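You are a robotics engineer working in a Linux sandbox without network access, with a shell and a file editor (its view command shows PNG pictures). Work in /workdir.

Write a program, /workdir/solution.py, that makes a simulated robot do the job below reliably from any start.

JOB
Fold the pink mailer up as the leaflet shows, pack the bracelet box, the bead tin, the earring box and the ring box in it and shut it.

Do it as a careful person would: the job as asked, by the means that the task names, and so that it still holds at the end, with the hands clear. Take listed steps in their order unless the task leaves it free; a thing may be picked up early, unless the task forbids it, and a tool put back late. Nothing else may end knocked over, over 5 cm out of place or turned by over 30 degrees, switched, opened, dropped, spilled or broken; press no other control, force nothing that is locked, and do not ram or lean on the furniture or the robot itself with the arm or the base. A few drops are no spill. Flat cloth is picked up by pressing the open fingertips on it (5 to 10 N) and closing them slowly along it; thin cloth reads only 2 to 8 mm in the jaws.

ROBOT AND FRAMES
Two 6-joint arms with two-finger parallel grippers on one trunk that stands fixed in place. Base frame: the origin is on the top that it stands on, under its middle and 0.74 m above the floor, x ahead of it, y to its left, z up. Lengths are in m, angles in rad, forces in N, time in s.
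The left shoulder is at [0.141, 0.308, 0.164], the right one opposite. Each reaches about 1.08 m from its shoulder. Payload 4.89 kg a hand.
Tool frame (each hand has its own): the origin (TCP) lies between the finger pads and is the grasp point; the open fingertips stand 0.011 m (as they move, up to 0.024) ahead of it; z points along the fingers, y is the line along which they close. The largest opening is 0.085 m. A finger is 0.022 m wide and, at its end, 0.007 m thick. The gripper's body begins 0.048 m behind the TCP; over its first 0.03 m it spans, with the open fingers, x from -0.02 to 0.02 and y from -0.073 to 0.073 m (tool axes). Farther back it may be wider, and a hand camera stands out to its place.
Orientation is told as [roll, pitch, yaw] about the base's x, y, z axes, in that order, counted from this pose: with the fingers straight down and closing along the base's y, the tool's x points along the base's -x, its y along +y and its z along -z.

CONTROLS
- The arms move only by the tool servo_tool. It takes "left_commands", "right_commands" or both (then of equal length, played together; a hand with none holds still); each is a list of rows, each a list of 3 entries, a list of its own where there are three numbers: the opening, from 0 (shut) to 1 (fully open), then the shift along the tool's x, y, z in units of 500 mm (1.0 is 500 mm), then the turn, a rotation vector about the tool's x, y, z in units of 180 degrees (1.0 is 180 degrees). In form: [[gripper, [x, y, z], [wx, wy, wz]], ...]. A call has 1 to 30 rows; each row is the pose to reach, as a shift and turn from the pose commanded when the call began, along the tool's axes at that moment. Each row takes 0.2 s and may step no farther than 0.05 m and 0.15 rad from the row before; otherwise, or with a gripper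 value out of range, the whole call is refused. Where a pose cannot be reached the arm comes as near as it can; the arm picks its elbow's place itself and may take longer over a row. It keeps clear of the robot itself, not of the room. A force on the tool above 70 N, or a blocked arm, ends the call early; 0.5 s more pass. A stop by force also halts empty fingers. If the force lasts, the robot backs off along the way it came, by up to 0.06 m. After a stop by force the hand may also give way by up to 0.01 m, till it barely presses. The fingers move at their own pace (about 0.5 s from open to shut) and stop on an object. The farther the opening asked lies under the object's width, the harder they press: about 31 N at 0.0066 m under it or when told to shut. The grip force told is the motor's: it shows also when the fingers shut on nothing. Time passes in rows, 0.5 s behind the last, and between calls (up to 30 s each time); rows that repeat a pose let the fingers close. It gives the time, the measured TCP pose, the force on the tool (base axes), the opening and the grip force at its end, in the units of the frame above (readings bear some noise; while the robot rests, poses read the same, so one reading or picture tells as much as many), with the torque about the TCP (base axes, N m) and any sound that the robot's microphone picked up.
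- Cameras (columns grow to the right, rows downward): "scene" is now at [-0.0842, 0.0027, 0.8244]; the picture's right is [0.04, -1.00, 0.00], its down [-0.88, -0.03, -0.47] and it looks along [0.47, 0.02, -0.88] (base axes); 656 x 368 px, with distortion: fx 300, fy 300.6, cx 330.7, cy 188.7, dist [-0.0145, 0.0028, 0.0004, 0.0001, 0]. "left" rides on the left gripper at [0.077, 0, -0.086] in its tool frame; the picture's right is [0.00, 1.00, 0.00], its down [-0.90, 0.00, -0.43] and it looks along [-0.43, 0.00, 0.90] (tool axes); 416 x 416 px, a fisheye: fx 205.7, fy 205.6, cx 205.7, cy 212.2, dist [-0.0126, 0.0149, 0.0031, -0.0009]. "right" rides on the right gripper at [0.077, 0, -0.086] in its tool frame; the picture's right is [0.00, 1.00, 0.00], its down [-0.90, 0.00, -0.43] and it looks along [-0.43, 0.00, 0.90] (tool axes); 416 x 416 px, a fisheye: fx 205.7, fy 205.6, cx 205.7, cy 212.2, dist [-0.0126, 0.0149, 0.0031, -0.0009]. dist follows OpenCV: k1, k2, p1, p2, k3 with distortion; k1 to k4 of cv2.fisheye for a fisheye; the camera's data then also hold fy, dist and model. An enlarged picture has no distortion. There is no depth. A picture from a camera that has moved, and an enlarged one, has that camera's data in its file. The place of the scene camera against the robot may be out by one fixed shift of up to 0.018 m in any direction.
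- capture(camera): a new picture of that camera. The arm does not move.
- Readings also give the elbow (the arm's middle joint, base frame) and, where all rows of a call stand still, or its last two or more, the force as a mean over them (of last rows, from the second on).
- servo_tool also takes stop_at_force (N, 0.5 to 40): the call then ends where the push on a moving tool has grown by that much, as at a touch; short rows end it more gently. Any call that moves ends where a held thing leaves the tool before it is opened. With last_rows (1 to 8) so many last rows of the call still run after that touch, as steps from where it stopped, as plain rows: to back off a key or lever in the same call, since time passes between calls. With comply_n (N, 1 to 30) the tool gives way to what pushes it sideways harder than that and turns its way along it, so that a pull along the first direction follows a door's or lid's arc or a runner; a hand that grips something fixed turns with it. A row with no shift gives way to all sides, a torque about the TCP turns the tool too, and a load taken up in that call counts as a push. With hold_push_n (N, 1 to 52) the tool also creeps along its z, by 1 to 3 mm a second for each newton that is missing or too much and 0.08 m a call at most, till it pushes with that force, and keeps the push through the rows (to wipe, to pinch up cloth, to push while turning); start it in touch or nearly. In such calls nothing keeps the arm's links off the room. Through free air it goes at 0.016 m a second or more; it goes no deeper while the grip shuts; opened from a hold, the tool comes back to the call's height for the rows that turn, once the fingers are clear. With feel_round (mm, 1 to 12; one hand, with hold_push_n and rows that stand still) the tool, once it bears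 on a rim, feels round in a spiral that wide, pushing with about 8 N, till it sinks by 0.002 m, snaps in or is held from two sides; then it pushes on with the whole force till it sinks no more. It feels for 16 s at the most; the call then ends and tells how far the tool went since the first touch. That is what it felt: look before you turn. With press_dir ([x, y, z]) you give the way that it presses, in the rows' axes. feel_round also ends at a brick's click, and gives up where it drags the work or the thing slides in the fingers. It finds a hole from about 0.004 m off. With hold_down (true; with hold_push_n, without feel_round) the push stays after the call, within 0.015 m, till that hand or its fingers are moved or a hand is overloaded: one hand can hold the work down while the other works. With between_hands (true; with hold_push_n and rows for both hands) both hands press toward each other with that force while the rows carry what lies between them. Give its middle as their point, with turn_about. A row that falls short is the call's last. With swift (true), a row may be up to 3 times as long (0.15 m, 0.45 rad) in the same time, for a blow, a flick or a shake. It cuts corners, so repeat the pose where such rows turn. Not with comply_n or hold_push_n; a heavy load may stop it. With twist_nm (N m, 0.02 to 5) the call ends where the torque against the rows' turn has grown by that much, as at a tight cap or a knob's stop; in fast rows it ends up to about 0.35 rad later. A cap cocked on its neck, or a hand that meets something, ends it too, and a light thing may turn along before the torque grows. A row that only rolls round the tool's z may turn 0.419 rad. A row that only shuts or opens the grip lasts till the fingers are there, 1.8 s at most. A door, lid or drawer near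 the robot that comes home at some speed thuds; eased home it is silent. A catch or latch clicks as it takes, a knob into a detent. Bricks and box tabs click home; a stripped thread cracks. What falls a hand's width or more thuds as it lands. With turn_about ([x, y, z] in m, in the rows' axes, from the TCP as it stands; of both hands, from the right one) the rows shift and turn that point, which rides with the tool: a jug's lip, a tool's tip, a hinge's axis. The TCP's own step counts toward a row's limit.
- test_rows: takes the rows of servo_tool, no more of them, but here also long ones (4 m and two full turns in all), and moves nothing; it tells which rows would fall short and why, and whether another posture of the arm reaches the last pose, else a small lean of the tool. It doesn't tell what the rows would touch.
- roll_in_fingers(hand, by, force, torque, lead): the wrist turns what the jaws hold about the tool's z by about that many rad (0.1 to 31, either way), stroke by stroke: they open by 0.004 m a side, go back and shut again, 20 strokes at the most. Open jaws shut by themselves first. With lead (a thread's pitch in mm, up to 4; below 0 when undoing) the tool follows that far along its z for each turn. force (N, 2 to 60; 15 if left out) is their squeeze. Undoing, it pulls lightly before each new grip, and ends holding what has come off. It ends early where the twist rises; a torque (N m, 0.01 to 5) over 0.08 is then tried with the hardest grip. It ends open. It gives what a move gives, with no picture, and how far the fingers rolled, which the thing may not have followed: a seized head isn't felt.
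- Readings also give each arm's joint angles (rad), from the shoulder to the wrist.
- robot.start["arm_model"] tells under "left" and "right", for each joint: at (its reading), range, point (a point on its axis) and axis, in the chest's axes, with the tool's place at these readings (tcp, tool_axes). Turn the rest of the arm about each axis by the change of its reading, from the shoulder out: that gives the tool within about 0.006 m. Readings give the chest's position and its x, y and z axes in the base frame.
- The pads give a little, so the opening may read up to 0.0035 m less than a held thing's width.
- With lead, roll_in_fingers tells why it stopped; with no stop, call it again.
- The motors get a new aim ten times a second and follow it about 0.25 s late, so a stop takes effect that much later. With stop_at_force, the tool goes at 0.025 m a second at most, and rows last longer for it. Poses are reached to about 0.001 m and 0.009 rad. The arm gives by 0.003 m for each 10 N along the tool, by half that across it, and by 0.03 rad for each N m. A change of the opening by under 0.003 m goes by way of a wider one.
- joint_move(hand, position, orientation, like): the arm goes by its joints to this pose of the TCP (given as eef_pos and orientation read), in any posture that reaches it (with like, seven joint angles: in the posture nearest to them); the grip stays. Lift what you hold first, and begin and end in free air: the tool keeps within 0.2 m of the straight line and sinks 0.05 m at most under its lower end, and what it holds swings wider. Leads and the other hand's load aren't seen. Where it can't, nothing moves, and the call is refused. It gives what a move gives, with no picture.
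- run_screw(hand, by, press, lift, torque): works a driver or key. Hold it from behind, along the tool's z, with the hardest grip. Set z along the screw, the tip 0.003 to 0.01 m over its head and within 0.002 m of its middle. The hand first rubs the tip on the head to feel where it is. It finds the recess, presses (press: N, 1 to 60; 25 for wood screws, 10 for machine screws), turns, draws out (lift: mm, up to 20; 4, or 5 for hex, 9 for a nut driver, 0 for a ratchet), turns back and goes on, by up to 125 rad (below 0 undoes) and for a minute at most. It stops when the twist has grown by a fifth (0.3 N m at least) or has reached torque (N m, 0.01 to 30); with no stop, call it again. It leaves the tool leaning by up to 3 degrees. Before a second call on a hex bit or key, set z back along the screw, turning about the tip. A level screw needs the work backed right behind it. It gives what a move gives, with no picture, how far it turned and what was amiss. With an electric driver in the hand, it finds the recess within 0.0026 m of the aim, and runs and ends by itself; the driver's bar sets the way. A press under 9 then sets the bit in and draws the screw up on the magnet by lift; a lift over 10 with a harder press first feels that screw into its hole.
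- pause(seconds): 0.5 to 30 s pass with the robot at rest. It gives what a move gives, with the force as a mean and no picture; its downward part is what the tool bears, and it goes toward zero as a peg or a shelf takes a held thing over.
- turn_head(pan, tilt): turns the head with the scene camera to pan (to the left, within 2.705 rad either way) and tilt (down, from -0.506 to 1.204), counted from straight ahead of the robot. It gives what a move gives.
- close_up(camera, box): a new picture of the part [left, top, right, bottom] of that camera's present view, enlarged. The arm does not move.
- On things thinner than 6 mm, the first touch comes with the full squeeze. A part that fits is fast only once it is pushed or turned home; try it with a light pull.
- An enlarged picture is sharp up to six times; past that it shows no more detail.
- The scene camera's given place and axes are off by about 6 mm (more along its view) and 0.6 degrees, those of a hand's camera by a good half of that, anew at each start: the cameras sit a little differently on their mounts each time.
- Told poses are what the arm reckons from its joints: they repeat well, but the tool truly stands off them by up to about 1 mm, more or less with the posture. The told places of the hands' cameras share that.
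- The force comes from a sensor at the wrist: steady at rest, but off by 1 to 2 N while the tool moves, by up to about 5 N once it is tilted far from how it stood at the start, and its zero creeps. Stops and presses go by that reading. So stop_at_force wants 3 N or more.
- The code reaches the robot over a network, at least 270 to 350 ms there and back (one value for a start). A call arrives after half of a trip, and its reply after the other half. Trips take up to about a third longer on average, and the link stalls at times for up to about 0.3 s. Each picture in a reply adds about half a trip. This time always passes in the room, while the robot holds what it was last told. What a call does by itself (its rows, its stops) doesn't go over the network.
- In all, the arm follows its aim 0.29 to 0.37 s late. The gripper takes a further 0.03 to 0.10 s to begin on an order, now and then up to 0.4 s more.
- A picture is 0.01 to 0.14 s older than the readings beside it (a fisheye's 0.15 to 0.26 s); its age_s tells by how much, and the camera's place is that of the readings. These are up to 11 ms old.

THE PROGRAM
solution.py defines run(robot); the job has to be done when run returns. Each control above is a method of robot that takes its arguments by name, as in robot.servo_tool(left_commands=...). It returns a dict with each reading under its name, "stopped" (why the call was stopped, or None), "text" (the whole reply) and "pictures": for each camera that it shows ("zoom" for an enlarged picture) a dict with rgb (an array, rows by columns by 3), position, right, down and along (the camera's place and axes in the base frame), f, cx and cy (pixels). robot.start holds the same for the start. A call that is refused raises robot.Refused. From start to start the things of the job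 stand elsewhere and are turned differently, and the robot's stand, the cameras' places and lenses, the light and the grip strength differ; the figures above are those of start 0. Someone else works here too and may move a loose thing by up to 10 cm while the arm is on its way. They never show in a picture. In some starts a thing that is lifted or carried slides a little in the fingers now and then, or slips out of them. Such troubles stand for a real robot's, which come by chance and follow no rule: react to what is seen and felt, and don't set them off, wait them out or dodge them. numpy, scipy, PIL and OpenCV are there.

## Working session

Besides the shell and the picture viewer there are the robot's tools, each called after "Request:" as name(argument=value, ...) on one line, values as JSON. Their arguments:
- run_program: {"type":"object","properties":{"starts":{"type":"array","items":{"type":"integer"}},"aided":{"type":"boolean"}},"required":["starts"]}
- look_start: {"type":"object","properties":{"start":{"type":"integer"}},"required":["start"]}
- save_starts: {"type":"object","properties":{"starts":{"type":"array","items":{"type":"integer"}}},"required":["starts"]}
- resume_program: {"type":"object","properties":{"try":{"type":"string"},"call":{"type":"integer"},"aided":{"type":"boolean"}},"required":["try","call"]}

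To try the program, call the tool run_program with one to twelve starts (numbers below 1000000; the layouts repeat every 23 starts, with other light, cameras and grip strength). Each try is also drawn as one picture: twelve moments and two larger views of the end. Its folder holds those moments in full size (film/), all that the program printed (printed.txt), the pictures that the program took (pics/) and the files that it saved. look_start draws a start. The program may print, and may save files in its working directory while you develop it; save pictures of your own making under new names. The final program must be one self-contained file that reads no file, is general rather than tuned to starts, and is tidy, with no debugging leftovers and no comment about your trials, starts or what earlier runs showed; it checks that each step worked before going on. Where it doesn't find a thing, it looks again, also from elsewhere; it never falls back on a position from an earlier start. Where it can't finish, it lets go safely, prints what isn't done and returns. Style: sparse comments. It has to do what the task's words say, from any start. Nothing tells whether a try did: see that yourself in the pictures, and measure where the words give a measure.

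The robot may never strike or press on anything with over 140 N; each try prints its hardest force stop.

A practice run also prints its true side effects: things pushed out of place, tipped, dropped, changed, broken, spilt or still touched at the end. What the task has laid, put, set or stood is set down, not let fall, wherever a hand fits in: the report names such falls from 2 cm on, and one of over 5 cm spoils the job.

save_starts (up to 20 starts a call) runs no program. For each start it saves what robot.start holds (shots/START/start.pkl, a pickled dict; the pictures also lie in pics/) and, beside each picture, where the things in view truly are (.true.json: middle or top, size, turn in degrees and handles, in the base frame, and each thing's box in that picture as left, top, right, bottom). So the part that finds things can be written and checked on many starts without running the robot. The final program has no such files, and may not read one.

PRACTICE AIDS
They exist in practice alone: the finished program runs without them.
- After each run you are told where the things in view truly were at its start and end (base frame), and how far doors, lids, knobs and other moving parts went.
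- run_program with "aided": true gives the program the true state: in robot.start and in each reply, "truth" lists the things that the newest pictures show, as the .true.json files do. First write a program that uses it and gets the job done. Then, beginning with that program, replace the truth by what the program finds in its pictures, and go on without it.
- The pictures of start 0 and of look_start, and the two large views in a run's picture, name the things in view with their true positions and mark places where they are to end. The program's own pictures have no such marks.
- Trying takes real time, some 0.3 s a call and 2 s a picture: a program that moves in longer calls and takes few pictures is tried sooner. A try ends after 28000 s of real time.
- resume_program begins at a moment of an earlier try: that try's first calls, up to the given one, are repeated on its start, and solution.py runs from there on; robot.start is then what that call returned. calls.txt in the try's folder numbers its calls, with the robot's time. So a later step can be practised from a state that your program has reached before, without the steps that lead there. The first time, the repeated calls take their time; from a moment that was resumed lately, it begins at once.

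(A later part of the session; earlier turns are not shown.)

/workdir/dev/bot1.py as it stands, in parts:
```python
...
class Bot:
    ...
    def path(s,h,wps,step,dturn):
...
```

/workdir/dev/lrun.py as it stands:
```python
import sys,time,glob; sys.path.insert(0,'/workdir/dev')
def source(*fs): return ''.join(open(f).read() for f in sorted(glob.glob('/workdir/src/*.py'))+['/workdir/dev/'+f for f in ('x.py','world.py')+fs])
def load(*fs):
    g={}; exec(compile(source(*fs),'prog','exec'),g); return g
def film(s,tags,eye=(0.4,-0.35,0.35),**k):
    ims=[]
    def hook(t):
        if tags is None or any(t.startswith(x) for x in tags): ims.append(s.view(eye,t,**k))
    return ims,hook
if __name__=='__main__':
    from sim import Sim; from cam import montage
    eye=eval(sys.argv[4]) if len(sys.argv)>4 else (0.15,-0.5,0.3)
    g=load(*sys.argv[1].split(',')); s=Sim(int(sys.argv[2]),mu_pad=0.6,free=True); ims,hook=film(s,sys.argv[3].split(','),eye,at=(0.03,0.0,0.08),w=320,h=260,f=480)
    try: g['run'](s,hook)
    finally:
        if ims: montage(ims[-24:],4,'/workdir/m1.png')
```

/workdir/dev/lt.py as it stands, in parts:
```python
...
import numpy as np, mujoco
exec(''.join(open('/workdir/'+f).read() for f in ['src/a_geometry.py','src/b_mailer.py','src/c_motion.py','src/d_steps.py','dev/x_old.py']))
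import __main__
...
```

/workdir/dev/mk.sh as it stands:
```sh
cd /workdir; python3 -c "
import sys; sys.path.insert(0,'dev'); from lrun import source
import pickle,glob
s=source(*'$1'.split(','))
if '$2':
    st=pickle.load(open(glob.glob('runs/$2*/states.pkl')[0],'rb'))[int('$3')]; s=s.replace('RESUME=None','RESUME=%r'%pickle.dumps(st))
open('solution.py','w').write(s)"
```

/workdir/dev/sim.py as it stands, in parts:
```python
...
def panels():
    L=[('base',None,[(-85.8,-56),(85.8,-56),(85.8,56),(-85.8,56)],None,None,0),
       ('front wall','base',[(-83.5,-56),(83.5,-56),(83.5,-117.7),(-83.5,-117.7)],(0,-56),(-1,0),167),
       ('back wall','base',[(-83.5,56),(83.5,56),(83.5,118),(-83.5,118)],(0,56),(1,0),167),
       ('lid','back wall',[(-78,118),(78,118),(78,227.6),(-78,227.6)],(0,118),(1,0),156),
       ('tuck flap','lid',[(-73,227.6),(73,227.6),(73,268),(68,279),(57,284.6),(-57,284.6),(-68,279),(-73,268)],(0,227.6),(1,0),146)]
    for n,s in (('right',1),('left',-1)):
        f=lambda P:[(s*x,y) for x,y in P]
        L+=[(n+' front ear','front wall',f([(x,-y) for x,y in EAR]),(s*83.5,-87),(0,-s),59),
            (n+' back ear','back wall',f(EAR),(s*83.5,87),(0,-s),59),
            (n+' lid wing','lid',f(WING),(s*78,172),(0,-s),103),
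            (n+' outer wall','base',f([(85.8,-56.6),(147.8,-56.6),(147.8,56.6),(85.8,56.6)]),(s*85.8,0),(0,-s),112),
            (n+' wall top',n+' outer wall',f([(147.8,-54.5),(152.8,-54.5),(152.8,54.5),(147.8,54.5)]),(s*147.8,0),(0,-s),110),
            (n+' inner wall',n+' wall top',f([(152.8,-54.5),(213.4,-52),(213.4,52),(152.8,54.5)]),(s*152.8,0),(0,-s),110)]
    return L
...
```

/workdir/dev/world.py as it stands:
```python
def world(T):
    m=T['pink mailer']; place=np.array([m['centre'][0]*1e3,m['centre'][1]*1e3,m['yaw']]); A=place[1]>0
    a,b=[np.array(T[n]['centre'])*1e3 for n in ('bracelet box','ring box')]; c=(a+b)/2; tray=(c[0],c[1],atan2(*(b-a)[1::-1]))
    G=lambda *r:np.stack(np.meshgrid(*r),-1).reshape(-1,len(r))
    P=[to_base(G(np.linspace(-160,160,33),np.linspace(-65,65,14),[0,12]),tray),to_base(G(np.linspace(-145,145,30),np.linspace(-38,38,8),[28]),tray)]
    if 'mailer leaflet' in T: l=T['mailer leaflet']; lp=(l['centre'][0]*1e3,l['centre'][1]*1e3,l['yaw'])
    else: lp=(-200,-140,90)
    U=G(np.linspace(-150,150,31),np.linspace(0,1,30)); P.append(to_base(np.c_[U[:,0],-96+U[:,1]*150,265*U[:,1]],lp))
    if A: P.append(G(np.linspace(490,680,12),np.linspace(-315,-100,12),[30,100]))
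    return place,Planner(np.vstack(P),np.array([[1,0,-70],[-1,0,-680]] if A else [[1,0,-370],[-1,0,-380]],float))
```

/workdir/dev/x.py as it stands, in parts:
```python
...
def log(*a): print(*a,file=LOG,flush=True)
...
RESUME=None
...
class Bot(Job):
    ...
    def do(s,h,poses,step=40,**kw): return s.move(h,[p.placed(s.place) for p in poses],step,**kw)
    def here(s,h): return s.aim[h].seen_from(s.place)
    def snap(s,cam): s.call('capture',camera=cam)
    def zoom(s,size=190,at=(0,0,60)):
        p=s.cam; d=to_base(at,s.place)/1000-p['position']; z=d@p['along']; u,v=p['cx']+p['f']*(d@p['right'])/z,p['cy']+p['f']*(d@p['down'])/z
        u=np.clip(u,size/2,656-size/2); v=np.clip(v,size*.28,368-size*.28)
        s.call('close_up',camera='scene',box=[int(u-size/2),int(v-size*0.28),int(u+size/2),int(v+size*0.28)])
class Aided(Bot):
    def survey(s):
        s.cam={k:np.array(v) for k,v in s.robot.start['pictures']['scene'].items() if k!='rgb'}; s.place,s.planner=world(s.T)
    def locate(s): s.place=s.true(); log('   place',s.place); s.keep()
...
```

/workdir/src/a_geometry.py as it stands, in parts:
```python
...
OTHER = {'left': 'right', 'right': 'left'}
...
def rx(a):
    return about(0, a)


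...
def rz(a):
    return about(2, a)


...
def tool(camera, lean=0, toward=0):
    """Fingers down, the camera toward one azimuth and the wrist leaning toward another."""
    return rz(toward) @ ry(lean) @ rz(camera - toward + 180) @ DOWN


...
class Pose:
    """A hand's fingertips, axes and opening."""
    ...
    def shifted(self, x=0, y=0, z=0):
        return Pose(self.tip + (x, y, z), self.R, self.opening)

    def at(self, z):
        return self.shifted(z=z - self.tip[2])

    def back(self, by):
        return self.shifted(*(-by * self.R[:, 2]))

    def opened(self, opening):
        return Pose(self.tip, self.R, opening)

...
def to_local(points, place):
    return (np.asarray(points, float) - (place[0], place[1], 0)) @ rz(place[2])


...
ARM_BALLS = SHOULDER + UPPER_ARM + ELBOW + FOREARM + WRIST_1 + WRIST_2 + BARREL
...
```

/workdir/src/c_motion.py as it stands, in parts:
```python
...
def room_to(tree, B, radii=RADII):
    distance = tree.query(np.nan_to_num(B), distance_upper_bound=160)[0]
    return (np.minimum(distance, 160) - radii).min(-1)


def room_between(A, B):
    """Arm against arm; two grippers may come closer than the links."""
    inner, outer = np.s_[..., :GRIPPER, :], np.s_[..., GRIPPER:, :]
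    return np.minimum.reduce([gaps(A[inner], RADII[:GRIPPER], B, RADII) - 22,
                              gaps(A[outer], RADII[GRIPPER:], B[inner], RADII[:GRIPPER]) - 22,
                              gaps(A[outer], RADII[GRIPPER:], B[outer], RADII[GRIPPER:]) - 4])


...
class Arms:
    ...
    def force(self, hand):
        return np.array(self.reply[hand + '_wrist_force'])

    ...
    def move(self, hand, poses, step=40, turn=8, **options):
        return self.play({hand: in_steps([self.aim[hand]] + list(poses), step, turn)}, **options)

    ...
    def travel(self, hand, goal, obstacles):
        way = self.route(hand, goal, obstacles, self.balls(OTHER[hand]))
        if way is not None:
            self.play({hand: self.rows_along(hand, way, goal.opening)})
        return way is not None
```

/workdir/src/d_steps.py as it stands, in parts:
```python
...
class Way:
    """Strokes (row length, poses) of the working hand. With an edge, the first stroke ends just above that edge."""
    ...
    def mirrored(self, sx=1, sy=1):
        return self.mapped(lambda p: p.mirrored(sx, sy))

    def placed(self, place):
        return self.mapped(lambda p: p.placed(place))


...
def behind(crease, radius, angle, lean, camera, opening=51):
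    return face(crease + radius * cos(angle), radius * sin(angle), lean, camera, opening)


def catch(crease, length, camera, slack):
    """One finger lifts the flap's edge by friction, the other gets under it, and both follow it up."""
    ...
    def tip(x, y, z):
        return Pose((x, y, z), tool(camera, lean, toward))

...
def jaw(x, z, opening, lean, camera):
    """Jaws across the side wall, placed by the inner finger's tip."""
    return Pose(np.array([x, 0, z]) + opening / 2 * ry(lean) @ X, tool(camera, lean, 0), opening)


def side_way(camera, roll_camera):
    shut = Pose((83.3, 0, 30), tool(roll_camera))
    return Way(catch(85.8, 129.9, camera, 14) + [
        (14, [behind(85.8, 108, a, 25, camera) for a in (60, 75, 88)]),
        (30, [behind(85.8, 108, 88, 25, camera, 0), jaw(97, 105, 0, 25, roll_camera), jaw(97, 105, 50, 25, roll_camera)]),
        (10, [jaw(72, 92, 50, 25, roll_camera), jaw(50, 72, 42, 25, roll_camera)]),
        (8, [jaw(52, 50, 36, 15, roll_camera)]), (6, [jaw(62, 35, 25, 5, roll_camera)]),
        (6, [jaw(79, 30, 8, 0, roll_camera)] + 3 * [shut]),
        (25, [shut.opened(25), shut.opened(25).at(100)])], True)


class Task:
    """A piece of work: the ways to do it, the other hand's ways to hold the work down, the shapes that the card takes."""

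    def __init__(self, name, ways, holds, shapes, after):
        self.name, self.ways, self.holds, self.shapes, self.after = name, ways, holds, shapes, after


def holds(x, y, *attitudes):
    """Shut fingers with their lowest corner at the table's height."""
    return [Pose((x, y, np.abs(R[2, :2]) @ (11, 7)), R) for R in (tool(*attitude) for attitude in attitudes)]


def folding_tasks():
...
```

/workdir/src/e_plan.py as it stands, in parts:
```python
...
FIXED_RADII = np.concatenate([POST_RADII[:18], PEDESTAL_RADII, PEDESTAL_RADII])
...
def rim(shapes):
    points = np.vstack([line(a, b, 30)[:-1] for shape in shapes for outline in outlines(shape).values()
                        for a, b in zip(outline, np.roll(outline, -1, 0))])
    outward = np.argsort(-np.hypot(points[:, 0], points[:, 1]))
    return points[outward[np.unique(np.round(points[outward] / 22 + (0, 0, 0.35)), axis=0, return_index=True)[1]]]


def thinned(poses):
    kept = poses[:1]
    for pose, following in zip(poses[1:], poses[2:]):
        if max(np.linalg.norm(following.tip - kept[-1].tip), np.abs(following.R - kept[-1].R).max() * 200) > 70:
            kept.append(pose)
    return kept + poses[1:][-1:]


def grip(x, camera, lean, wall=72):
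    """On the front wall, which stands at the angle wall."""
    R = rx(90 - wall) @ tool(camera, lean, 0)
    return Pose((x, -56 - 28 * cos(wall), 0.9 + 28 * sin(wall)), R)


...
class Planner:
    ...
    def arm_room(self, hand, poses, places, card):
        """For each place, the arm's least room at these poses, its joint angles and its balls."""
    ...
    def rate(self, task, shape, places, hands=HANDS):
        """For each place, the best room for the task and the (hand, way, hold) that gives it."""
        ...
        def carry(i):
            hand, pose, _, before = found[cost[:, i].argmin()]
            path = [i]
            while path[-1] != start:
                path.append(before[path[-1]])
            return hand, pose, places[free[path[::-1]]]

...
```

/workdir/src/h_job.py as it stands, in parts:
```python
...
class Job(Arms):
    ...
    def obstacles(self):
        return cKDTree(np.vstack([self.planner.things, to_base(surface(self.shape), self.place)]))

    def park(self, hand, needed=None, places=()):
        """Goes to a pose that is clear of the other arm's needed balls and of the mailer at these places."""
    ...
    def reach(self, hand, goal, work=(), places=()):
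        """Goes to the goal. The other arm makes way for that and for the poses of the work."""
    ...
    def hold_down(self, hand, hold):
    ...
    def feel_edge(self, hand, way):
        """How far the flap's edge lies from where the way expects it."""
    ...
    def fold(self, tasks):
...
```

```bash
cd /workdir; ls -la --time-style=full-iso runs/020_start7 runs/020_start12 | head -30; cut -c1-200 runs/020_start7/log.txt; cut -c1-200 runs/020_start12/log.txt | grep -v -e travel
```

```text
runs/020_start12:
total 3440
drwxr-xr-x  4 agent agent    4096 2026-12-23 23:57:10.263050309 +0000 .
drwxr-xr-x 21 agent agent    4096 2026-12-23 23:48:25.855028190 +0000 ..
-rw-r--r--  1 agent agent    1997 1970-01-01 00:00:00.000000000 +0000 calls.txt
drwxr-xr-x  2 agent agent    4096 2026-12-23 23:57:10.251050308 +0000 film
-rw-r--r--  1 agent agent 1639073 1970-01-01 00:00:00.000000000 +0000 film.png
-rw-r--r--  1 agent agent    7907 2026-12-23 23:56:29.163048575 +0000 log.txt
drwxr-xr-x  2 agent agent    4096 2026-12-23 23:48:24.087045881 +0000 pics
-rw-r--r--  1 agent agent       0 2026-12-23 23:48:24.071429559 +0000 printed.txt
-rw-r--r--  1 agent agent   43736 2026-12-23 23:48:23.501850072 +0000 solution.py
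-rw-r--r--  1 agent agent 1805951 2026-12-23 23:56:29.143048574 +0000 states.pkl

runs/020_start7:
total 1696
drwxr-xr-x  4 agent agent    4096 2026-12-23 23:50:20.143033011 +0000 .
drwxr-xr-x 21 agent agent    4096 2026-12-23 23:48:25.855028190 +0000 ..
-rw-r--r--  1 agent agent     385 1970-01-01 00:00:00.000000000 +0000 calls.txt
drwxr-xr-x  2 agent agent    4096 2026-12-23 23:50:20.131033010 +0000 film
-rw-r--r--  1 agent agent 1318577 1970-01-01 00:00:00.000000000 +0000 film.png
-rw-r--r--  1 agent agent    1244 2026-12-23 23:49:54.559031931 +0000 log.txt
drwxr-xr-x  2 agent agent    4096 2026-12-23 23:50:00.183372074 +0000 pics
-rw-r--r--  1 agent agent       0 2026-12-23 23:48:26.411482803 +0000 printed.txt
-rw-r--r--  1 agent agent   43736 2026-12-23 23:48:25.858825558 +0000 solution.py
-rw-r--r--  1 agent agent  345450 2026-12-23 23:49:54.561942903 +0000 states.pkl
== front wall
2 travel t7/8 [0 0 1 0]  | r[ 0.2 75.4 92.3] F[0.3 0.5 0.1] w0
3 hold_down t9/11 [0 0 1 0]  | r[ 0.1 42.7 11.1] F[0.2 0.6 0.4] w0
4 hold_down t10/13 [0 0 1 0]  | r[-0.4 40.9  5.4] F[1.2 2.2 9. ] w0
6 travel t21/36 [0 0 1 0]  | l[   0.2 -116.4   60.8] F[ 0.3 -0.2  0.6] w52
7 perform t23/40 [0 0 1 0]  | l[   0.2 -116.8    5.6] F[-0.1 -0.1  0.5] w52
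8 feel_edge t24/43 [0 0 1 0]  | l[   0.4 -116.6    1.5] F[-0.7  0.   7.1] w52
9 feel_edge t26/49 [0 0 1 0]  | l[   0.6 -134.4    0.8] F[0.1 0.6 0.9] w52
10 feel_edge t27/51 [0 0 1 0]  | l[   0.4 -133.4    0.8] F[-0.1  0.5  0.4] w52
11 feel_edge t28/54 [0 0 1 0]  | l[   0.1 -132.6    0.7] F[-0.4  0.3  0.6] w52
12 feel_edge t30/56 [0 0 1 0]  | l[   1.  -131.4    0.6] F[-0.1  0.2  0.5] w52
13 feel_edge t31/60 [0 0 1 0]  | l[   0.8 -130.7    0.7] F[-0.5 -1.4  0.3] w52
14 perform t35/69 [-1 4 1 -1] fw=6 | l[  -0.  -106.2   35.7] F[-0.7 -0.4  0.7] w52
15 perform t36/74 [-1 4 1 -1]  | l[  -0.5 -104.6   36.4] F[-0.3 -1.2  0.5] w52
16 perform t39/80 [-1 4 1 -1]  | l[  0.4 -31.3  28.9] F[-0.3 -1.3  1. ] w52
17 perform t41/83 [-1 4 1 -1]  | l[ -0.1 -82.7  96.6] F[-0.5 -0.5  1.1] w52
18 perform t43/88 [-0 4 1 -1]  | r[-0.2 75.3 92.6] F[ 0.3  0.3 -0.5] w0
   place [ 47. 154. -79.]
== front wall
2 hold_down t4/5 [0 0 1 0]  | r[-0.4 41.   8.1] F[ 0.1 -0.   0.3] w0
3 hold_down t6/6 [0 0 1 0]  | r[-0.1 40.   2.2] F[-2.2  1.6 11.5] w0
6 perform t14/26 [0 0 1 0]  | l[   0.7 -116.     5.2] F[0.  0.  0.1] w51
7 feel_edge t16/29 [0 0 1 0]  | l[   0.8 -116.1    1.4] F[2.1 1.6 7.2] w52
8 feel_edge t18/33 [0 0 1 0]  | l[   0.5 -133.6   -0.5] F[0.  0.4 1. ] w51
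9 feel_edge t19/37 [0 0 1 0]  | l[   1.3 -132.3   -0.6] F[0.2 0.9 0.3] w51
10 feel_edge t20/39 [0 0 1 0]  | l[   0.8 -131.8   -0.6] F[0.3 0.4 0. ] w51
11 feel_edge t21/42 [0 0 1 0]  | l[   0.6 -130.6   -0.4] F[-0.1  0.8  0.4] w51
12 feel_edge t22/44 [0 0 1 0]  | l[   1.2 -130.6   -0.4] F[-0.7 -1.8  0.3] w51
13 perform t27/53 [0 0 3 0]2 bw=2 fw=43 | l[   0.2 -105.9   35. ] F[ 0.4 -3.   0.4] w51
14 perform t28/57 [0 0 3 0]3  | l[   0.1 -104.6   35.7] F[-0.2 -3.5  0.8] w52
15 perform t31/64 [0 0 1 0] bw=0 fw=138 | l[  0.9 -31.   27.9] F[-0.4 -3.   2.8] w52
16 perform t33/68 [0 0 1 0] fw=70 | l[  0.7 -81.6  95.3] F[0.2 0.1 0.2] w51
17 perform t35/73 [0 0 1 0]  | r[-0.4 46.3 95. ] F[ 0.2 -0.2 -0.2] w0
   place [ 247. -132.   93.]
== lid
19 carry t60/122 [0 0 1 0]  | l[  0.2 -63.8  27.7] F[-0.4 -0.3  1. ] w34
20 carry t63/127 [-1 0 1 0] fw=72 | l[  0.2 -63.9  27.3] F[-0.6 -0.2  1.1] w2
21 carry t65/134 [16 -61 1 0]  | l[  17.  -125.1   27.7] F[-0.1  1.1  2.2] w2
22 carry t67/139 [-1 0 1 0] fw=70 | l[  0.2 -86.1  93.9] F[-0.1  0.   0.1] w30
   place [ 307. -113.   93.]
24 hold_down t73/147 [0 0 1 0]  | l[  0.9 -13.1  11.1] F[-0.9 -0.7  1.1] w0
25 hold_down t74/149 [0 0 1 0]  | l[  0.5 -11.1   6.4] F[ 1.3 -3.  10.7] w0
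27 perform t78/155 [0 0 1 0]  | r[-19.  282.7   5.6] F[-0.  -0.4  0.2] w51
28 feel_edge t79/159 [0 0 1 0]  | r[-18.6 283.2   1.7] F[-1.1  0.9  8.6] w52
29 feel_edge t81/162 [0 0 1 0]  | r[-19.1 301.1   0.4] F[-0.1 -0.8  0.1] w51
30 feel_edge t82/164 [0 0 1 0]  | r[-18.9 299.9   0.6] F[-0.1 -0.5  0.1] w51
31 feel_edge t83/166 [0 0 1 0]  | r[-19.5 299.    0.4] F[ 0.1 -0.  -0.1] w51
32 feel_edge t84/170 [0 0 1 0]  | r[-18.9 298.    0.5] F[ 0.1  0.2 -0.2] w51
33 feel_edge t86/172 [0 0 1 0]  | r[-19.9 297.2   0.4] F[0.9 2.  0. ] w51
34 perform t89/181 [0 0 1 0] bw=6 l=7 tf=2 | r[-18.4 287.5  35.7] F[0.  0.3 0.4] w51
35 perform t92/190 [0 0 1 0] bw=35 l=14 tf=5 | r[-18.1 219.7 149. ] F[0.2 0.6 0.5] w51
36 perform t98/202 [0 0 1 0] bw=40 | r[-18.3 110.6 246.6] F[-0.2 -0.2  0.7] w51
37 perform t100/207 [0 0 1 0] l=0 tf=1 | l[  0.6 -54.6  88.8] F[-0.8  0.2  0.7] w0
   place [ 307. -113.   93.]
== back wall
39 hold_down t103/211 [0 0 1 0]  | l[  0.4 -28.6   9.8] F[0.9 0.1 0.9] w0
40 hold_down t104/213 [0 0 1 0]  | l[  0.9 -27.    3.9] F[ 1.9 -1.1 10.1] w0
42 perform t109/225 [0 0 1 0]  | r[ -0.9 254.6  57.2] F[-0.2  0.   2. ] w0
43 perform t112/231 [-0 -1 1 -1] bw=49 | r[ -1.  127.6  13.3] F[ 0.1 -0.6  3.2] w0
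    > the right forearm leant on something, up to 5 N
44 perform t116/243 [-0 -1 1 -1] bw=140 lbe=-4 l=-45 rbe=-4 | r[-0.4 26.3 25.6] F[-0.5  7.9 10.9] w0
45 perform t119/251 [-0 -1 1 -1] bw=61 lbe=-1 rbe=-1 tf=-1 | r[ -0.9 249.4 185. ] F[-0.  -0.5  1. ] w0
46 perform t121/256 [-0 -1 1 -1] l=-16 | l[  1.  -49.   94.4] F[0.4 0.3 0.2] w0
   place [ 308. -113.   92.]
== right front ear
50 hold_down t132/271 [0 0 1 0]  | r[-27.2   0.5   9.4] F[-0.4  0.4  0.4] w0
51 hold_down t134/275 [0 0 1 0]  | r[-25.3  -0.4   4.2] F[-1.3  1.9  9.8] w0
53 perform t139/285 [0 0 1 0]  | l[122.5 -97.6  15. ] F[-0.4 -0.4 -2. ] w0
54 perform t142/294 [0 0 1 0] rfe=140 | l[ 57.  -24.4  16.7] F[ 0.2  0.2 -2.1] w0
55 perform t145/301 [0 0 1 0] rfe=72 | l[156.3  12.5  84.6] F[-1.1 -0.5 -2.6] w0
56 perform t147/304 [0 0 1 0]  | r[-49.3  -0.   93.5] F[-0.2  1.  -0.8] w0
   place [ 308. -113.   92.]
== right back ear
58 hold_down t150/307 [0 0 1 0]  | r[-26.8   0.6   9.4] F[0.1 1.  0.4] w0
59 hold_down t151/309 [0 0 1 0]  | r[-25.8  -0.3   4. ] F[-3.3  2.6 12.2] w0
61 perform t157/320 [0 0 1 0] rbe=1 | l[122.7  99.   14.6] F[-1.4 -0.7 -1.2] w0
62 perform t160/327 [0 0 1 0] bw=64 rbe=140 | l[56.8 26.  16.4] F[-0.4 -1.1 -1.2] w0
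63 perform t163/333 [1 -0 1 0] bw=60 rfe=55 | l[155.8 -10.9  85.4] F[-1.  -0.8 -1.4] w0
64 perform t165/336 [0 0 1 0] rbe=71 | r[-49.9   0.3  94.3] F[-0.2  0.9 -0.6] w0
   place [ 308. -113.   92.]
== right side wall
66 hold_down t168/339 [0 0 1 0]  | r[-27.1   0.1   9.5] F[-0.2  1.1  0.4] w0
67 hold_down t169/340 [1 -0 1 0]  | r[-25.6   0.1   4.4] F[-2.2  1.7 10.3] w0
69 perform t173/349 [1 -0 1 0]  | l[214.9   1.4   5.2] F[0.3 0.5 0. ] w52
70 feel_edge t175/351 [1 -0 1 0]  | l[214.9   1.1   1.4] F[2.5 1.8 8.9] w52
71 feel_edge t176/354 [1 -0 1 0]  | l[233.   1.   0.] F[-0.2  0.8  0.4] w52
72 feel_edge t178/356 [1 -0 1 0]  | l[232.2   1.5  -0.1] F[0.6 1.1 0.1] w52
73 feel_edge t179/359 [1 -0 1 0]  | l[231.2   1.4   0. ] F[0.7 0.9 0.3] w52
74 feel_edge t180/362 [1 -0 1 0]  | l[230.2   0.8   0.2] F[ 0.7  0.7 -0.5] w52
75 feel_edge t181/364 [1 -0 1 0]  | l[228.7   1.5  -0.1] F[0.3 0.4 0.2] w52
76 feel_edge t183/366 [1 -0 1 0]  | l[228.3   1.3  -0.3] F[2.1 0.7 0.3] w52
77 perform t186/373 [0 0 1 0] riw=10 row=12 rwt=10 | l[210.9   0.4  33.9] F[ 0.2  0.2 -1.5] w52
78 perform t188/377 [0 0 1 0] fw=66 rfe=60 row=38 | l[173.1   0.5  73.4] F[ 0.3 -0.6 -1.3] w52
79 perform t191/383 [0 0 1 0] bw=56 fw=63 rbe=85 rfe=86 riw=7 row=83 rwt=7 | l[100.    1.3 102.4] F[ 0.4 -0.5 -1.3] w52
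81 perform t196/395 [-9 -3 1 -3] riw=4 rwt=4 | l[118.7  -0.6  95. ] F[-1.3 -0.3 -0.2] w50
    > stopped in row 5 (left hand): the held thing left the tool; the commanded pose is now the measured one
81 perform t196/395 [-9 -3 1 -3]  | l[118.7  -0.6  95. ] F[-1.3 -0.3 -0.2] w50
82 perform t199/401 [-9 -3 1 -3] rbe=125 rfe=132 riw=6 row=112 rwt=8 | l[69.  -0.4 63.1] F[ 0.4 -0.2  0.7] w42
83 perform t201/406 [-40 1 1 -6] bw=53 fw=60 rbe=100 rfe=102 riw=2 row=96 rwt=3 | l[69.2 -1.  46. ] F[ 0.2 -0.1 -0.2] w36
84 perform t202/410 [-40 1 1 -6] riw=7 rwt=7 | l[73.8 -0.5 34.7] F[0.1 0.5 0.8] w25
85 perform t205/416 [-40 1 1 -6]  | l[82.8 -0.4 30.6] F[0.3 1.  0.8] w0
86 perform t207/420 [-43 2 1 -6] rbe=84 rfe=85 riw=3 row=82 rwt=3 | l[ 82.8  -0.7 100.4] F[ 0.2  0.3 -0.8] w25
87 perform t209/423 [-67 3 3 -9]2 l=-18 rbe=78 rfe=80 row=72 | r[-49.8   0.7  93.8] F[ 0.   0.6 -0.7] w0
   place [ 307. -180.   83.]
== left front ear
90 carry t228/470 [-169 -5 5 -47]4 bw=48 l=-20 rfe=73 riw=1 row=46 rwt=0 | l[  0.4 -67.   27.6] F[-0.1  0.1  1.5] w34
91 carry t230/474 [-171 -4 5 -48]4  | l[  0.4 -66.7  27.4] F[0.  0.6 1.5] w0
92 carry t233/480 [-171 -4 5 -48]4  | l[116.7  -0.8  27.9] F[-1.5 -0.1  0.1] w0
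93 carry t235/484 [-222 117 5 -88]4  | l[ -0.4 -87.   94.2] F[-0.1  0.6 -0.2] w30
   place [ 290. -350.   35.]
FAILED no room for the left front ear
```

View /workdir/runs/020_start7/film.png

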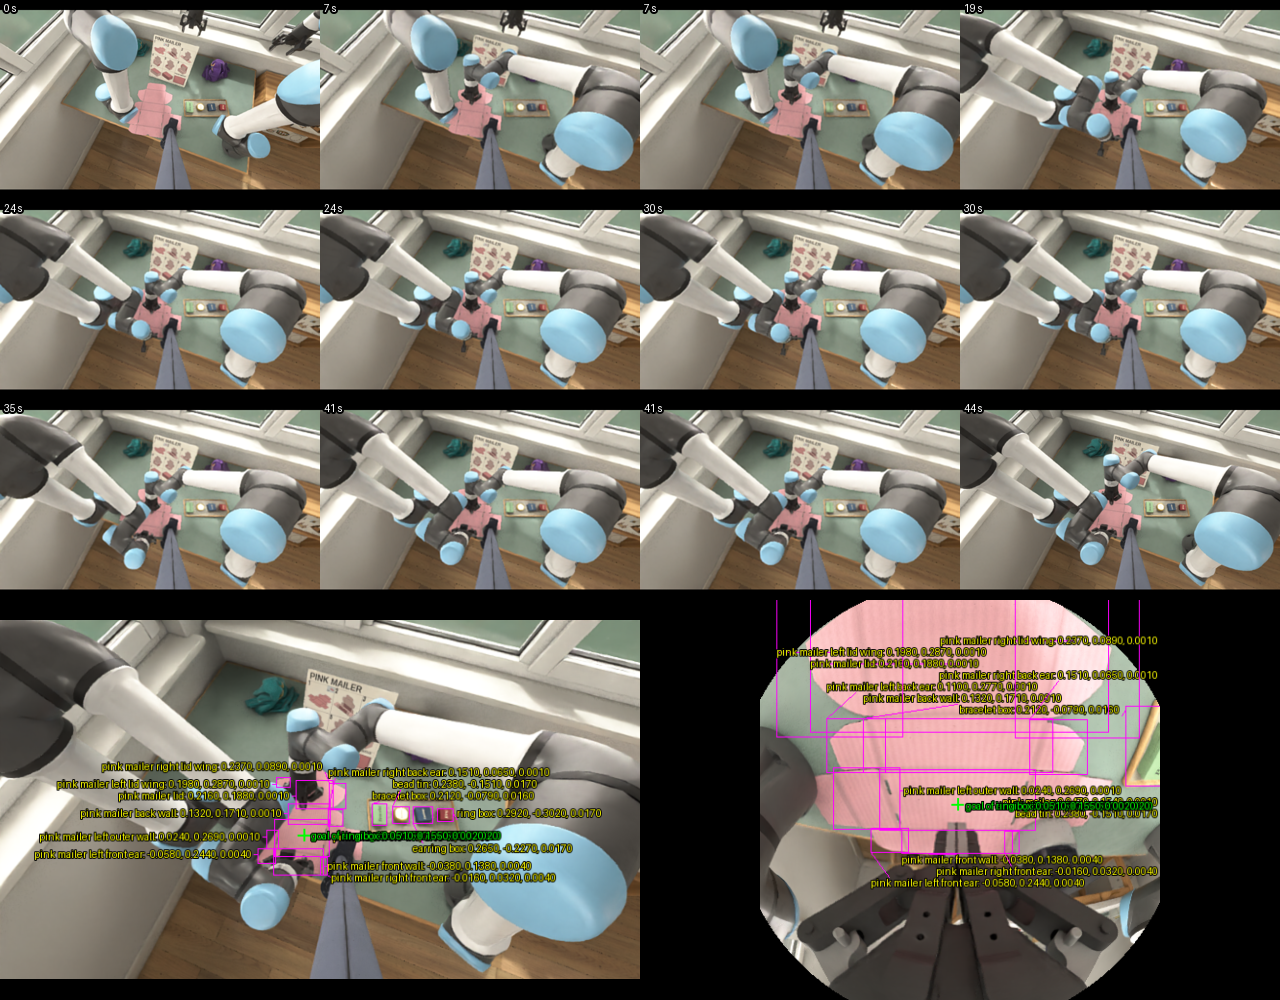

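```bash
cd /workdir && for r in runs/00[6-9]* runs/01*; do echo == $r; cat $r/log.txt $r/printed.txt 2>/dev/null | grep -E "(fw|bw|front wall|back wall)[=: ]+1[3-7][0-9]" -A2 | cut -c1-190 | head -14; done
```

```text
== runs/006_start12
== runs/007_start12
== runs/008_start2
== runs/009_start12
== runs/010_start12
== runs/011_start12
== runs/012_start12
push t=51/105 [0.248, -0.132, 0.001] 93.0 0 fw=140 lfe=-4 rfe=-4 | l [ -0.  -35.3  18.5] F[-0.3 -5.   2.4] r [ 0.5 42.7  1.6] F[-1.5  2.8 17.7]
back t=53/110 [0.248, -0.132, 0.001] 93.0 0 fw=72 lfe=-1 rfe=-1 | l [   0.3 -133.9   17.9] F[0.1 0.1 0.5] r [ 0.6 42.6  1.6] F[-1.4  2.8 17.4]
wait t=57/115 [0.248, -0.132, 0.001] 93.0 0 fw=72 lfe=-1 rfe=-1 | l [   0.3 -133.9   17.8] F[-0.2 -0.1  0.5] r [ 0.6 42.6  1.6] F[-1.5  2.2 17.4]
push t=60/123 [0.238, -0.132, 0.001] 93.0 0 fw=146 lfe=-15 rfe=-15 | l [ -0.9 -36.5  12.9] F[-0.3 -7.6  3.5] r [-0.3 33.1  1.5] F[-2.8  3.4 18.5]
back t=62/127 [0.238, -0.132, 0.001] 93.0 0 fw=79 lfe=-2 rfe=-2 | l [  -0.  -133.7   10.5] F[ 0.6 -0.1  0.9] r [-0.2 33.1  1.5] F[-2.6  3.4 18.6]
wait t=66/135 [0.238, -0.132, 0.001] 93.0 0 fw=79 lfe=-2 rfe=-2 | l [  -0.  -133.7   10.4] F[-0.5  0.   1.1] r [-0.2 33.   1.5] F[-2.5  3.1 18.2]
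== runs/013_start12
ear 2 t=91/29 [0.238, -0.132, 0.001] 93.0 0 fw=130 lbe=1 lfe=-2 low=1 rwt=1 | l [ 60.1 -78.2  20.2] F[ 0.8 -0.6  0.9] r [-0.1 32.6  1.3] F[-1.9  2.3 18.7]
ear 3 t=93/34 [0.238, -0.132, 0.001] 93.0 0 fw=112 lbe=1 lfe=-2 low=1 rwt=1 | l [ 60.1 -65.2  31.8] F[ 0.  -1.4 -0.1] r [-0.  32.5  1.4] F[-1.7  2.  18.2]
pinch t=95/41 [0.238, -0.132, 0.001] 93.0 0 fw=101 lbe=1 lfe=-2 low=1 rwt=1 | l [ 60.2 -60.2  33. ] F[ 0.5 -0.3  0.4] r [-0.  32.5  1.4] F[-1.9  1.9 18.3]
== runs/014_start12
== runs/015_start12
== runs/016_start12
== runs/017_start12
== runs/018_start12
== runs/019_start12
12 over t29/41 [-2 -1 1 0]  fw=147 lfe=-20 rfe=-20 | l[  0 -26  23] F[  0.6 -12.1   8.7]
14 off t33/47 [-2 -1 1 0]  fw=77 lfe=-6 rfe=-6 | l[   1 -129   95] F[ 0.3  0.1 -0.3]
    > stopped in row 4 (left hand): the held thing left the tool; the commanded pose is now the measured one
```

```bash
cd /workdir
python3 - <<'E'
s=open('src/d_steps.py').read()
a=s.index("def side_way"); b=s.index("class Task")
s=s[:a]+'''def side_way(camera, roll_camera):
    shut = Pose((83.3, 0, 30), tool(roll_camera))
    return Way(catch(85.8, 129.9, camera, 14) + [
        (14, [behind(85.8, 108, a, 25, camera) for a in (60, 76)] + [jaw(108, 105, 51, 25, roll_camera)]),
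        (10, [jaw(72, 92, 51, 25, roll_camera), jaw(50, 72, 42, 25, roll_camera)]),
        (8, [jaw(52, 50, 36, 15, roll_camera)]), (6, [jaw(62, 35, 25, 5, roll_camera)]),
        (6, [jaw(79, 30, 8, 0, roll_camera)] + 3 * [shut]),
        (25, [shut.opened(25), shut.opened(25).at(100)])], True)


'''+s[b:]
open('src/d_steps.py','w').write(s)
s=open('dev/sim.py').read()
s=s.replace("f([(85.8,-56.6),(147.8,-56.6),(147.8,56.6),(85.8,56.6)])","f([(85.8,-53),(100,-56.6),(147.8,-56.6),(147.8,56.6),(100,56.6),(85.8,53)])")
open('dev/sim.py','w').write(s)
E
cat > dev/r2.py <<'E'
import os
def variant(default):
    d=os.path.basename(os.getcwd())
    return int(d.split('start')[1].split('_')[0]) if 'start' in d else int(os.environ.get('V',default))
def strokes(b,h,way,offset=np.zeros(3),fine=False):
    for i,(step,poses) in enumerate(way.strokes):
        P=[p.shifted(*offset) for p in poses]
        if fine and i==1:
            b.move(h,P[:8],step)
            for p in P[8:]: b.move(h,[p],step)
        else: b.move(h,P,step)
        if way.edge and i==0: offset=b.feel_edge(h,way)
def begin(b,task):
    room,ch=b.planner.rate(task,b.shape,b.place[None]); h,way,hold=ch[0]; way,hold=way.placed(b.place),hold.placed(b.place)
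    b.reach(OTHER[h],hold.back(95),[hold]); b.hold_down(OTHER[h],hold); b.move(OTHER[h],[b.aim[OTHER[h]].shifted(z=-1.2)]); assert b.travel(h,way.poses[0],b.obstacles())
    return h,way,hold
def crush(b,h,crease_y,angles):
    p=b.here(h); c=np.array([p.tip[0],crease_y,0]); s=np.sign(crease_y); edge=p.tip-11*np.sign(p.R[1,0]*s)*p.R[:,0] if abs(p.R[1,0])>.5 else p.tip
    F0=None
    for a in angles:
        b.do(h,[p.shifted(*(rx(s*a)@(edge-c)+c-edge))]*2,10)
        if np.linalg.norm(b.force(h))>28: break
    b.do(h,[p],10)
def side(b,s,W,cam=None):
    H=OTHER[W]; best=None; card=cKDTree(rim([b.shape]))
    for g in [(-s*x,c,-s*l) for c in (0,180) for x,l in ((35,0),(45,20))]:
        for w in [side_way(c,r).mirrored(s) for c in (0,180) for r in (-90,90)]:
            rh,_,BH=b.planner.arm_room(H,[grip(*g,90),grip(*g).back(70)],b.place[None],card); rw,_,BW=b.planner.arm_room(W,thinned(w.poses),b.place[None],card)
            r=min(rh[0],rw[0],room_between(BW[0],BH[0,:1]).min(),room_to(card,to_local(BW[0,:,len(ARM_BALLS)+1:len(ARM_BALLS)+2],b.place),22).min())
            if best is None or r>best[0]: best=(r,g,w)
    r,g,w=best; log('side room',r,g); w=w.placed(b.place); wall=float(np.clip(b.angles['front'],65,88))
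    start=grip(*g,wall).opened(34).placed(b.place); b.reach(H,start.back(70),[start]); b.move(H,[start],25); b.move(H,3*[start.opened(0)],10)
    b.do(H,[grip(*g,90)],10,turn=4); b.locate(); assert b.travel(W,w.poses[0],b.obstacles()); strokes(b,W,w); b.zoom(150)
    end=b.aim[H].opened(30); b.move(H,[end,end,end.back(70)],30); b.shape.update({(p,s):90 for p in ('outer','top','inner','front ear','back ear')}); b.locate()
def script(b):
    V=variant(12); tasks=folding_tasks()
    if not RESUME: b.survey()
    if V%23!=12:
        FIXED_RADII[:]=-100; h,way,hold=begin(b,tasks[0]); strokes(b,h,way,fine=True); b.move(OTHER[h],[hold.back(5),hold.back(95)]); b.locate(); b.shape.update(tasks[0].after); b.snap('left')
        if b.angles['front']>50:
            FIXED_RADII[:]=30; b.fold(tasks[1:])
        b.zoom(); return
    more=V in(12,58)
    h,way,hold=begin(b,tasks[0]); strokes(b,h,Way(way.strokes[:-1],True))
    if more: crush(b,h,-56,(8,14,20,26,32) if V==12 else (8,14,20))
    strokes(b,h,Way(way.strokes[-1:])); b.move(OTHER[h],[hold.back(5),hold.back(95)]); b.locate(); b.shape.update(tasks[0].after)
    wall=float(np.clip(b.angles['front'],65,88)); b.carry('left',grip(0,0,0,wall),np.array([b.place,(300,-120,93)])); b.locate()
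    b.fold(tasks[1:])
    h,way,hold=begin(b,tasks[2]); strokes(b,h,Way(way.strokes[:-1]))
    if more: b.move(OTHER[h],[hold.back(5),hold.back(95),hold.back(95).shifted(*(rz(b.place[2])@(0,-90,50)))]); crush(b,h,56,(8,14,20,26,32) if V==12 else (8,14,20))
    strokes(b,h,Way(way.strokes[-1:]))
    if not more: b.move(OTHER[h],[hold.back(5),hold.back(95)])
    b.locate(); b.shape.update(tasks[2].after); b.zoom()
    b.fold(tasks[3:]); b.fold(tasks[4:]); side(b,1,'left'); b.park('left'); b.park('right'); b.zoom(150)
E
V=12 dev/py dev/lrun.py r2.py 12 none; cut -c1-150 log.txt | grep -v -e feel_edge -e travel -e hold_down; dev/mk.sh r2.py
```

```text
4 begin t6/1 [0 0 1 0]  | r[-0.  40.2  2. ] F[ 0.  -0.1 15.4] w0
7 strokes t13/2 [0 0 1 0]  | l[   0.6 -116.3    5. ] F[0. 0. 0.] w51
15 strokes t25/4 [-0 1 2 0]1 fw=46 | l[  -0.6 -105.5   35.3] F[-0.1 -2.1 -0.1] w51
16 strokes t26/4 [-0 1 3 -0]2 bw=2 | l[  -0.6 -104.2   36.4] F[-0.2 -2.  -0.2] w51
17 strokes t29/5 [-0 2 1 -0] bw=0 fw=137 lfe=-3 rfe=-3 | l[  0.  -31.   28.7] F[ 0.1 -4.   3.2] w51
18 do t30/5 [-0 2 1 -0] fw=144 | l[  0.  -26.8  23.9] F[ 0.  -3.4  5.1] w51
19 do t31/5 [-0 2 1 0] fw=150 lfe=-5 rfe=-5 | l[  0.  -24.2  19.9] F[-0.1 -3.   6.3] w51
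20 do t33/5 [-0 2 1 0] fw=155 | l[  0.  -22.4  16.3] F[-0.  -4.2 10.7] w51
21 do t34/6 [-0 2 1 0] fw=161 lfe=-10 rfe=-10 | l[  0.  -21.4  13.6] F[-0.  -4.8 17.4] w52
22 do t35/6 [-0 3 1 0] fw=174 lfe=-33 rfe=-33 | l[  0.  -19.8   8.4] F[-0.  -2.4 17. ] w52
23 do t36/6 [-0 3 1 0] fw=136 lfe=-10 rfe=-10 | l[  0.  -30.8  28.4] F[-0.1 -3.1  2.2] w51
24 strokes t38/6 [-0 3 1 0] fw=93 lfe=-8 rfe=-8 | l[  0.  -82.   95.4] F[-0. -0. -0.] w51
25 script t40/7 [-0 3 1 0]  | r[ 0.  46.6 95.5] F[-0.  0.  0.] w0
   place [ 244.4 -132.2   93. ]
28 carry t47/7 [0 0 1 0]  | l[  0.  -57.   28.9] F[-0. -0. -0.] w34
29 carry t49/8 [-0 0 1 0] fw=88 | l[  0.  -56.9  28.9] F[0.  0.2 0.5] w1
30 carry t50/8 [9 -56 1 0]  | l[   9.3 -113.1   28.9] F[-0.1  0.2  0.4] w1
31 carry t52/8 [-0 0 1 0] fw=93 | l[  0.  -59.4  98.8] F[-0.  0.  0.] w30
   place [ 299.9 -120.1   93. ]
    > stopped
FAILED a move fell short: force
```

```bash
cd /workdir && python3 - <<'E'
s=open('dev/r2.py').read()
s=s.replace("        if np.linalg.norm(b.force(h))>28: break","        if np.linalg.norm(b.force(h))>30 or b.angles['back' if s>0 else 'front']>target: break")
s=s.replace("def crush(b,h,crease_y,angles):","def crush(b,h,crease_y,target,angles=(7,13,18,22,26,30,34,38)):").replace("(8,14,20,26,32) if V==12 else (8,14,20)","159 if V==12 else 149")
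s=s.replace("    more=V in(12,58)\n","    more=V in(12,58)\n    if more: tasks[1].holds=holds(0,1,(-90,28,-90)); tasks[2].holds=holds(0,-21,(-90,12,-90))\n")
open('dev/r2.py','w').write(s)
E
(V=35 dev/py dev/lrun.py r2.py 12 none; cp log.txt /tmp/l35.txt); V=12 dev/py dev/lrun.py r2.py 12 none; cut -c1-150 log.txt | grep -v -e feel_edge -e travel -e hold_down | tail -n +17;  cut -c1-150 /tmp/l35.txt | grep -v -e feel_edge -e travel -e hold_down | tail -22; dev/mk.sh r2.py
```

```text
30 carry t50/9 [9 -56 1 0]  | l[   9.2 -114.5   28.9] F[-0.1  0.   0.4] w1
31 carry t52/9 [-0 0 1 0]  | l[  0.  -63.6  98.6] F[-0.  0.  0.] w30
   place [ 299.9 -120.1   93. ]
36 perform t63/10 [0 0 1 0]  | r[-18.6 283.2   5. ] F[-0.  0.  0.] w51
44 perform t74/12 [0 -1 1 0] bw=7 l=6 tf=3 | r[-17.4 286.8  35.6] F[ 0.   0.6 -0.2] w51
45 perform t77/12 [0 -1 1 0] bw=32 l=18 | r[-17.4 219.1 148.7] F[ 0.   0.5 -0.2] w51
46 perform t82/13 [0 -1 1 0] bw=39 l=11 tf=-0 | r[-18.  110.2 246.6] F[-0.  0.  0.] w51
47 perform t84/13 [0 -1 1 0]  | l[  0.  -43.6  89. ] F[-0.  0.  0.] w0
   place [ 300.7 -120.    93.1]
51 begin t89/14 [0 0 1 0]  | l[  0.  -21.4   3.5] F[-0.   0.1 15.8] w0
53 strokes t94/15 [0 0 1 0]  | r[  0.  254.7  56.8] F[-0.  0.  0.] w0
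54 strokes t96/15 [0 0 1 0] bw=44 l=13 | r[  0.  127.1  13.6] F[-0.   0.1 -0. ] w0
    > touch lid/right outer
55 strokes t100/15 [-0 -1 1 0] bw=140 lbe=-4 l=-53 rbe=-4 | r[-0.  26.5 26.1] F[-0.   9.1 10.1] w0
    > touch back wall/right back, left box/lid, lid/right outer
56 script t102/16 [-0 -2 1 0] l=-21 | l[   0.  -130.7  145.2] F[ 0. -0. -0.] w0
    > touch left box/lid, left box/tuck flap, left inner/tuck flap
57 do t103/16 [-0 -3 1 0] bw=148 | r[ 0.  22.7 21.6] F[-0.   4.4  9.6] w0
58 do t104/16 [-0 -4 1 -0] bw=154 lbe=-6 rbe=-6 | r[ 0.  20.9 18.2] F[ 0.2  4.1 11.3] w0
59 do t105/16 [-0 -4 1 -0] bw=159 lbe=-8 rbe=-8 | r[ 0.  19.8 15.5] F[ 0.1  4.  13.6] w0
60 do t107/16 [-0 -5 1 -0] bw=139 lbe=-4 rbe=-4 | r[ 0.  25.2 24.9] F[0.1 4.5 6.2] w0
61 strokes t110/17 [-0 -11 1 -0] bw=80 lbe=-0 l=-25 rbe=-0 | r[  0.  249.7 184.8] F[ 0.  0. -0.] w0
    > touch lid/right outer
   place [ 311.4 -119.5   93. ]
67 perform t122/18 [0 -0 1 0]  | l[122.1 -98.   15.2] F[ 0.5 -0.   0.6] w0
    > touch left heel/right front ear
68 perform t125/19 [-0 1 1 1] fw=81 rfe=145 | l[ 56.2 -24.8  17.2] F[1.  0.9 0.4] w0
    > touch front wall/right outer, left back/right front ear, left heel/right front ear, left outer/right front ear
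69 perform t127/19 [-0 1 1 1] fw=86 rfe=77 | l[155.1  11.7  85.5] F[ 0. -0. -0.] w0
70 perform t129/19 [-0 1 1 1]  | r[-49.6   0.   94.6] F[ 0. -0.  0.] w0
   place [ 310.6 -119.8   93.6]
75 perform t138/20 [0 0 1 0]  | l[122.4  97.9  15.6] F[1.7 0.3 2. ] w0
    > touch left outer/right back ear
76 perform t141/21 [-0 -0 1 0] bw=78 fw=88 rbe=142 rfe=110 | l[56.3 24.9 17.3] F[ 1.5 -0.6  0.7] w0
    > touch left back/right back ear, left heel/right front ear, left outer/right back ear, left outer/right front ear, lid/right outer
77 perform t143/21 [-0 -1 1 -0] bw=81 fw=86 rbe=75 rfe=77 | l[155.1 -11.7  85.5] F[ 0.  0. -0.] w0
    > touch left back/right front ear, left heel/right front ear, left outer/right front ear
78 perform t145/22 [-0 -1 1 -0]  | r[-49.6   0.   94.6] F[ 0. -0.  0.] w0
   place [ 311.2 -120.    93.4]
side room 39.73258632516518 (-45, 180, -20)
80 side t148/22 [0 0 1 0]  | r[-45.  -58.1  28.8] F[ 0. -0.  0.] w34
81 side t149/22 [0 0 1 0]  | r[-45.  -58.2  28.9] F[-0.1 -0.2  0.5] w1
82 do t151/22 [1 0 1 0] fw=90 | r[-45.  -56.   28.9] F[0.2 1.1 0.2] w1
   place [ 311.1 -119.5   93.4]
84 strokes t154/23 [0 -0 1 -0]  | l[213.8   0.5   5. ] F[ 0.  0. -0.] w51
93 strokes t167/25 [-1 0 1 0] riw=10 row=9 rwt=15 | l[208.5  -0.6  33.8] F[ 1.3  0.2 -0.1] w51
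94 strokes t169/25 [-0 -0 1 0] riw=8 row=0 rwt=18 | l[170.4  -0.6  73.2] F[0. 0. 0.] w51
95 strokes t173/26 [0 -0 2 0]1  | l[129.   -0.1  94.3] F[0. 0. 0.] w51
96 strokes t175/26 [0 -0 2 0]1  | l[66.9 -0.1 63.2] F[0. 0. 0.] w42
97 strokes t177/26 [0 -1 2 -0]1  | l[67.4 -0.1 46. ] F[0.1 0.1 2.3] w36
    > touch left back/right front ear
98 strokes t178/26 [0 -0 1 -0]1 rfe=72 | l[72.4  0.1 34. ] F[0.2 0.8 0.4] w25
    > touch left back/right front ear
99 strokes t180/27 [0 -0 2 0]1 rfe=77 | l[81.2 -0.1 30. ] F[-0.  0.  0.] w0
    > touch left back/right front ear
100 strokes t181/27 [1 -0 2 0]1  | l[ 81.2  -0.1 100. ] F[-0.  0. -0.] w25
    > touch left back/right front ear
102 side t183/27 [1 -0 1 -0] fw=86 | r[-69.4 -56.1  94.7] F[-0.  0. -0.] w30
   place [ 311.1 -118.8   93.3]
    > touch left back/right back ear, left outer/right front ear
70 perform t135/18 [-0 -0 1 0]  | r[-49.6   0.   94.6] F[ 0. -0.  0.] w0
   place [ 301.4 -120.2   93.3]
side room 37.811691099810844 (-45, 180, -20)
72 side t138/19 [0 0 1 0]  | r[-45.  -64.9  27.5] F[ 0. -0.  0.] w34
73 side t140/19 [0 0 1 0]  | r[-44.9 -64.9  27.4] F[ 0.3 -0.3  0.2] w1
74 do t142/19 [0 -0 1 0] fw=90 | r[-44.9 -56.   28.9] F[ 0.3 -0.4  0.2] w1
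   place [ 301.4 -119.7   93.3]
77 strokes t150/20 [1 0 2 0]  | l[213.8   0.6   5. ] F[ 0. -0.  0.] w51
85 strokes t162/22 [0 0 2 0]1 riw=10 row=9 rwt=15 | l[209.6  -0.5  33.8] F[ 1.4  0.2 -0. ] w51
86 strokes t163/22 [1 -0 2 0]1 riw=8 row=0 rwt=18 | l[171.5  -0.5  73.2] F[0. 0. 0.] w51
87 strokes t168/23 [2 0 2 0]1  | l[130.    0.   94.3] F[0. 0. 0.] w51
88 strokes t170/23 [2 0 2 0]1  | l[68.   0.  63.2] F[0. 0. 0.] w42
89 strokes t171/24 [2 -0 2 -0]2 rfe=71 | l[68.3  0.  45.4] F[-0.   0.1  0. ] w36
    > touch left back/right front ear
90 strokes t173/24 [2 -0 2 -0]2  | l[73.4  0.  34. ] F[-0.  0. -0.] w25
    > touch left back/right front ear
91 strokes t175/24 [2 -0 3 0]2 fw=88 rfe=74 | l[82.2  0.  30. ] F[-0.  0. -0.] w0
92 strokes t176/24 [3 -0 3 0]2  | l[ 82.2   0.  100. ] F[-0.  0. -0.] w25
94 side t178/25 [3 0 1 -0] fw=71 | r[-69.4 -56.   94.7] F[ 0. -0. -0.] w30
    > touch front wall/right inner
   place [ 301.2 -117.1   93.2]
```

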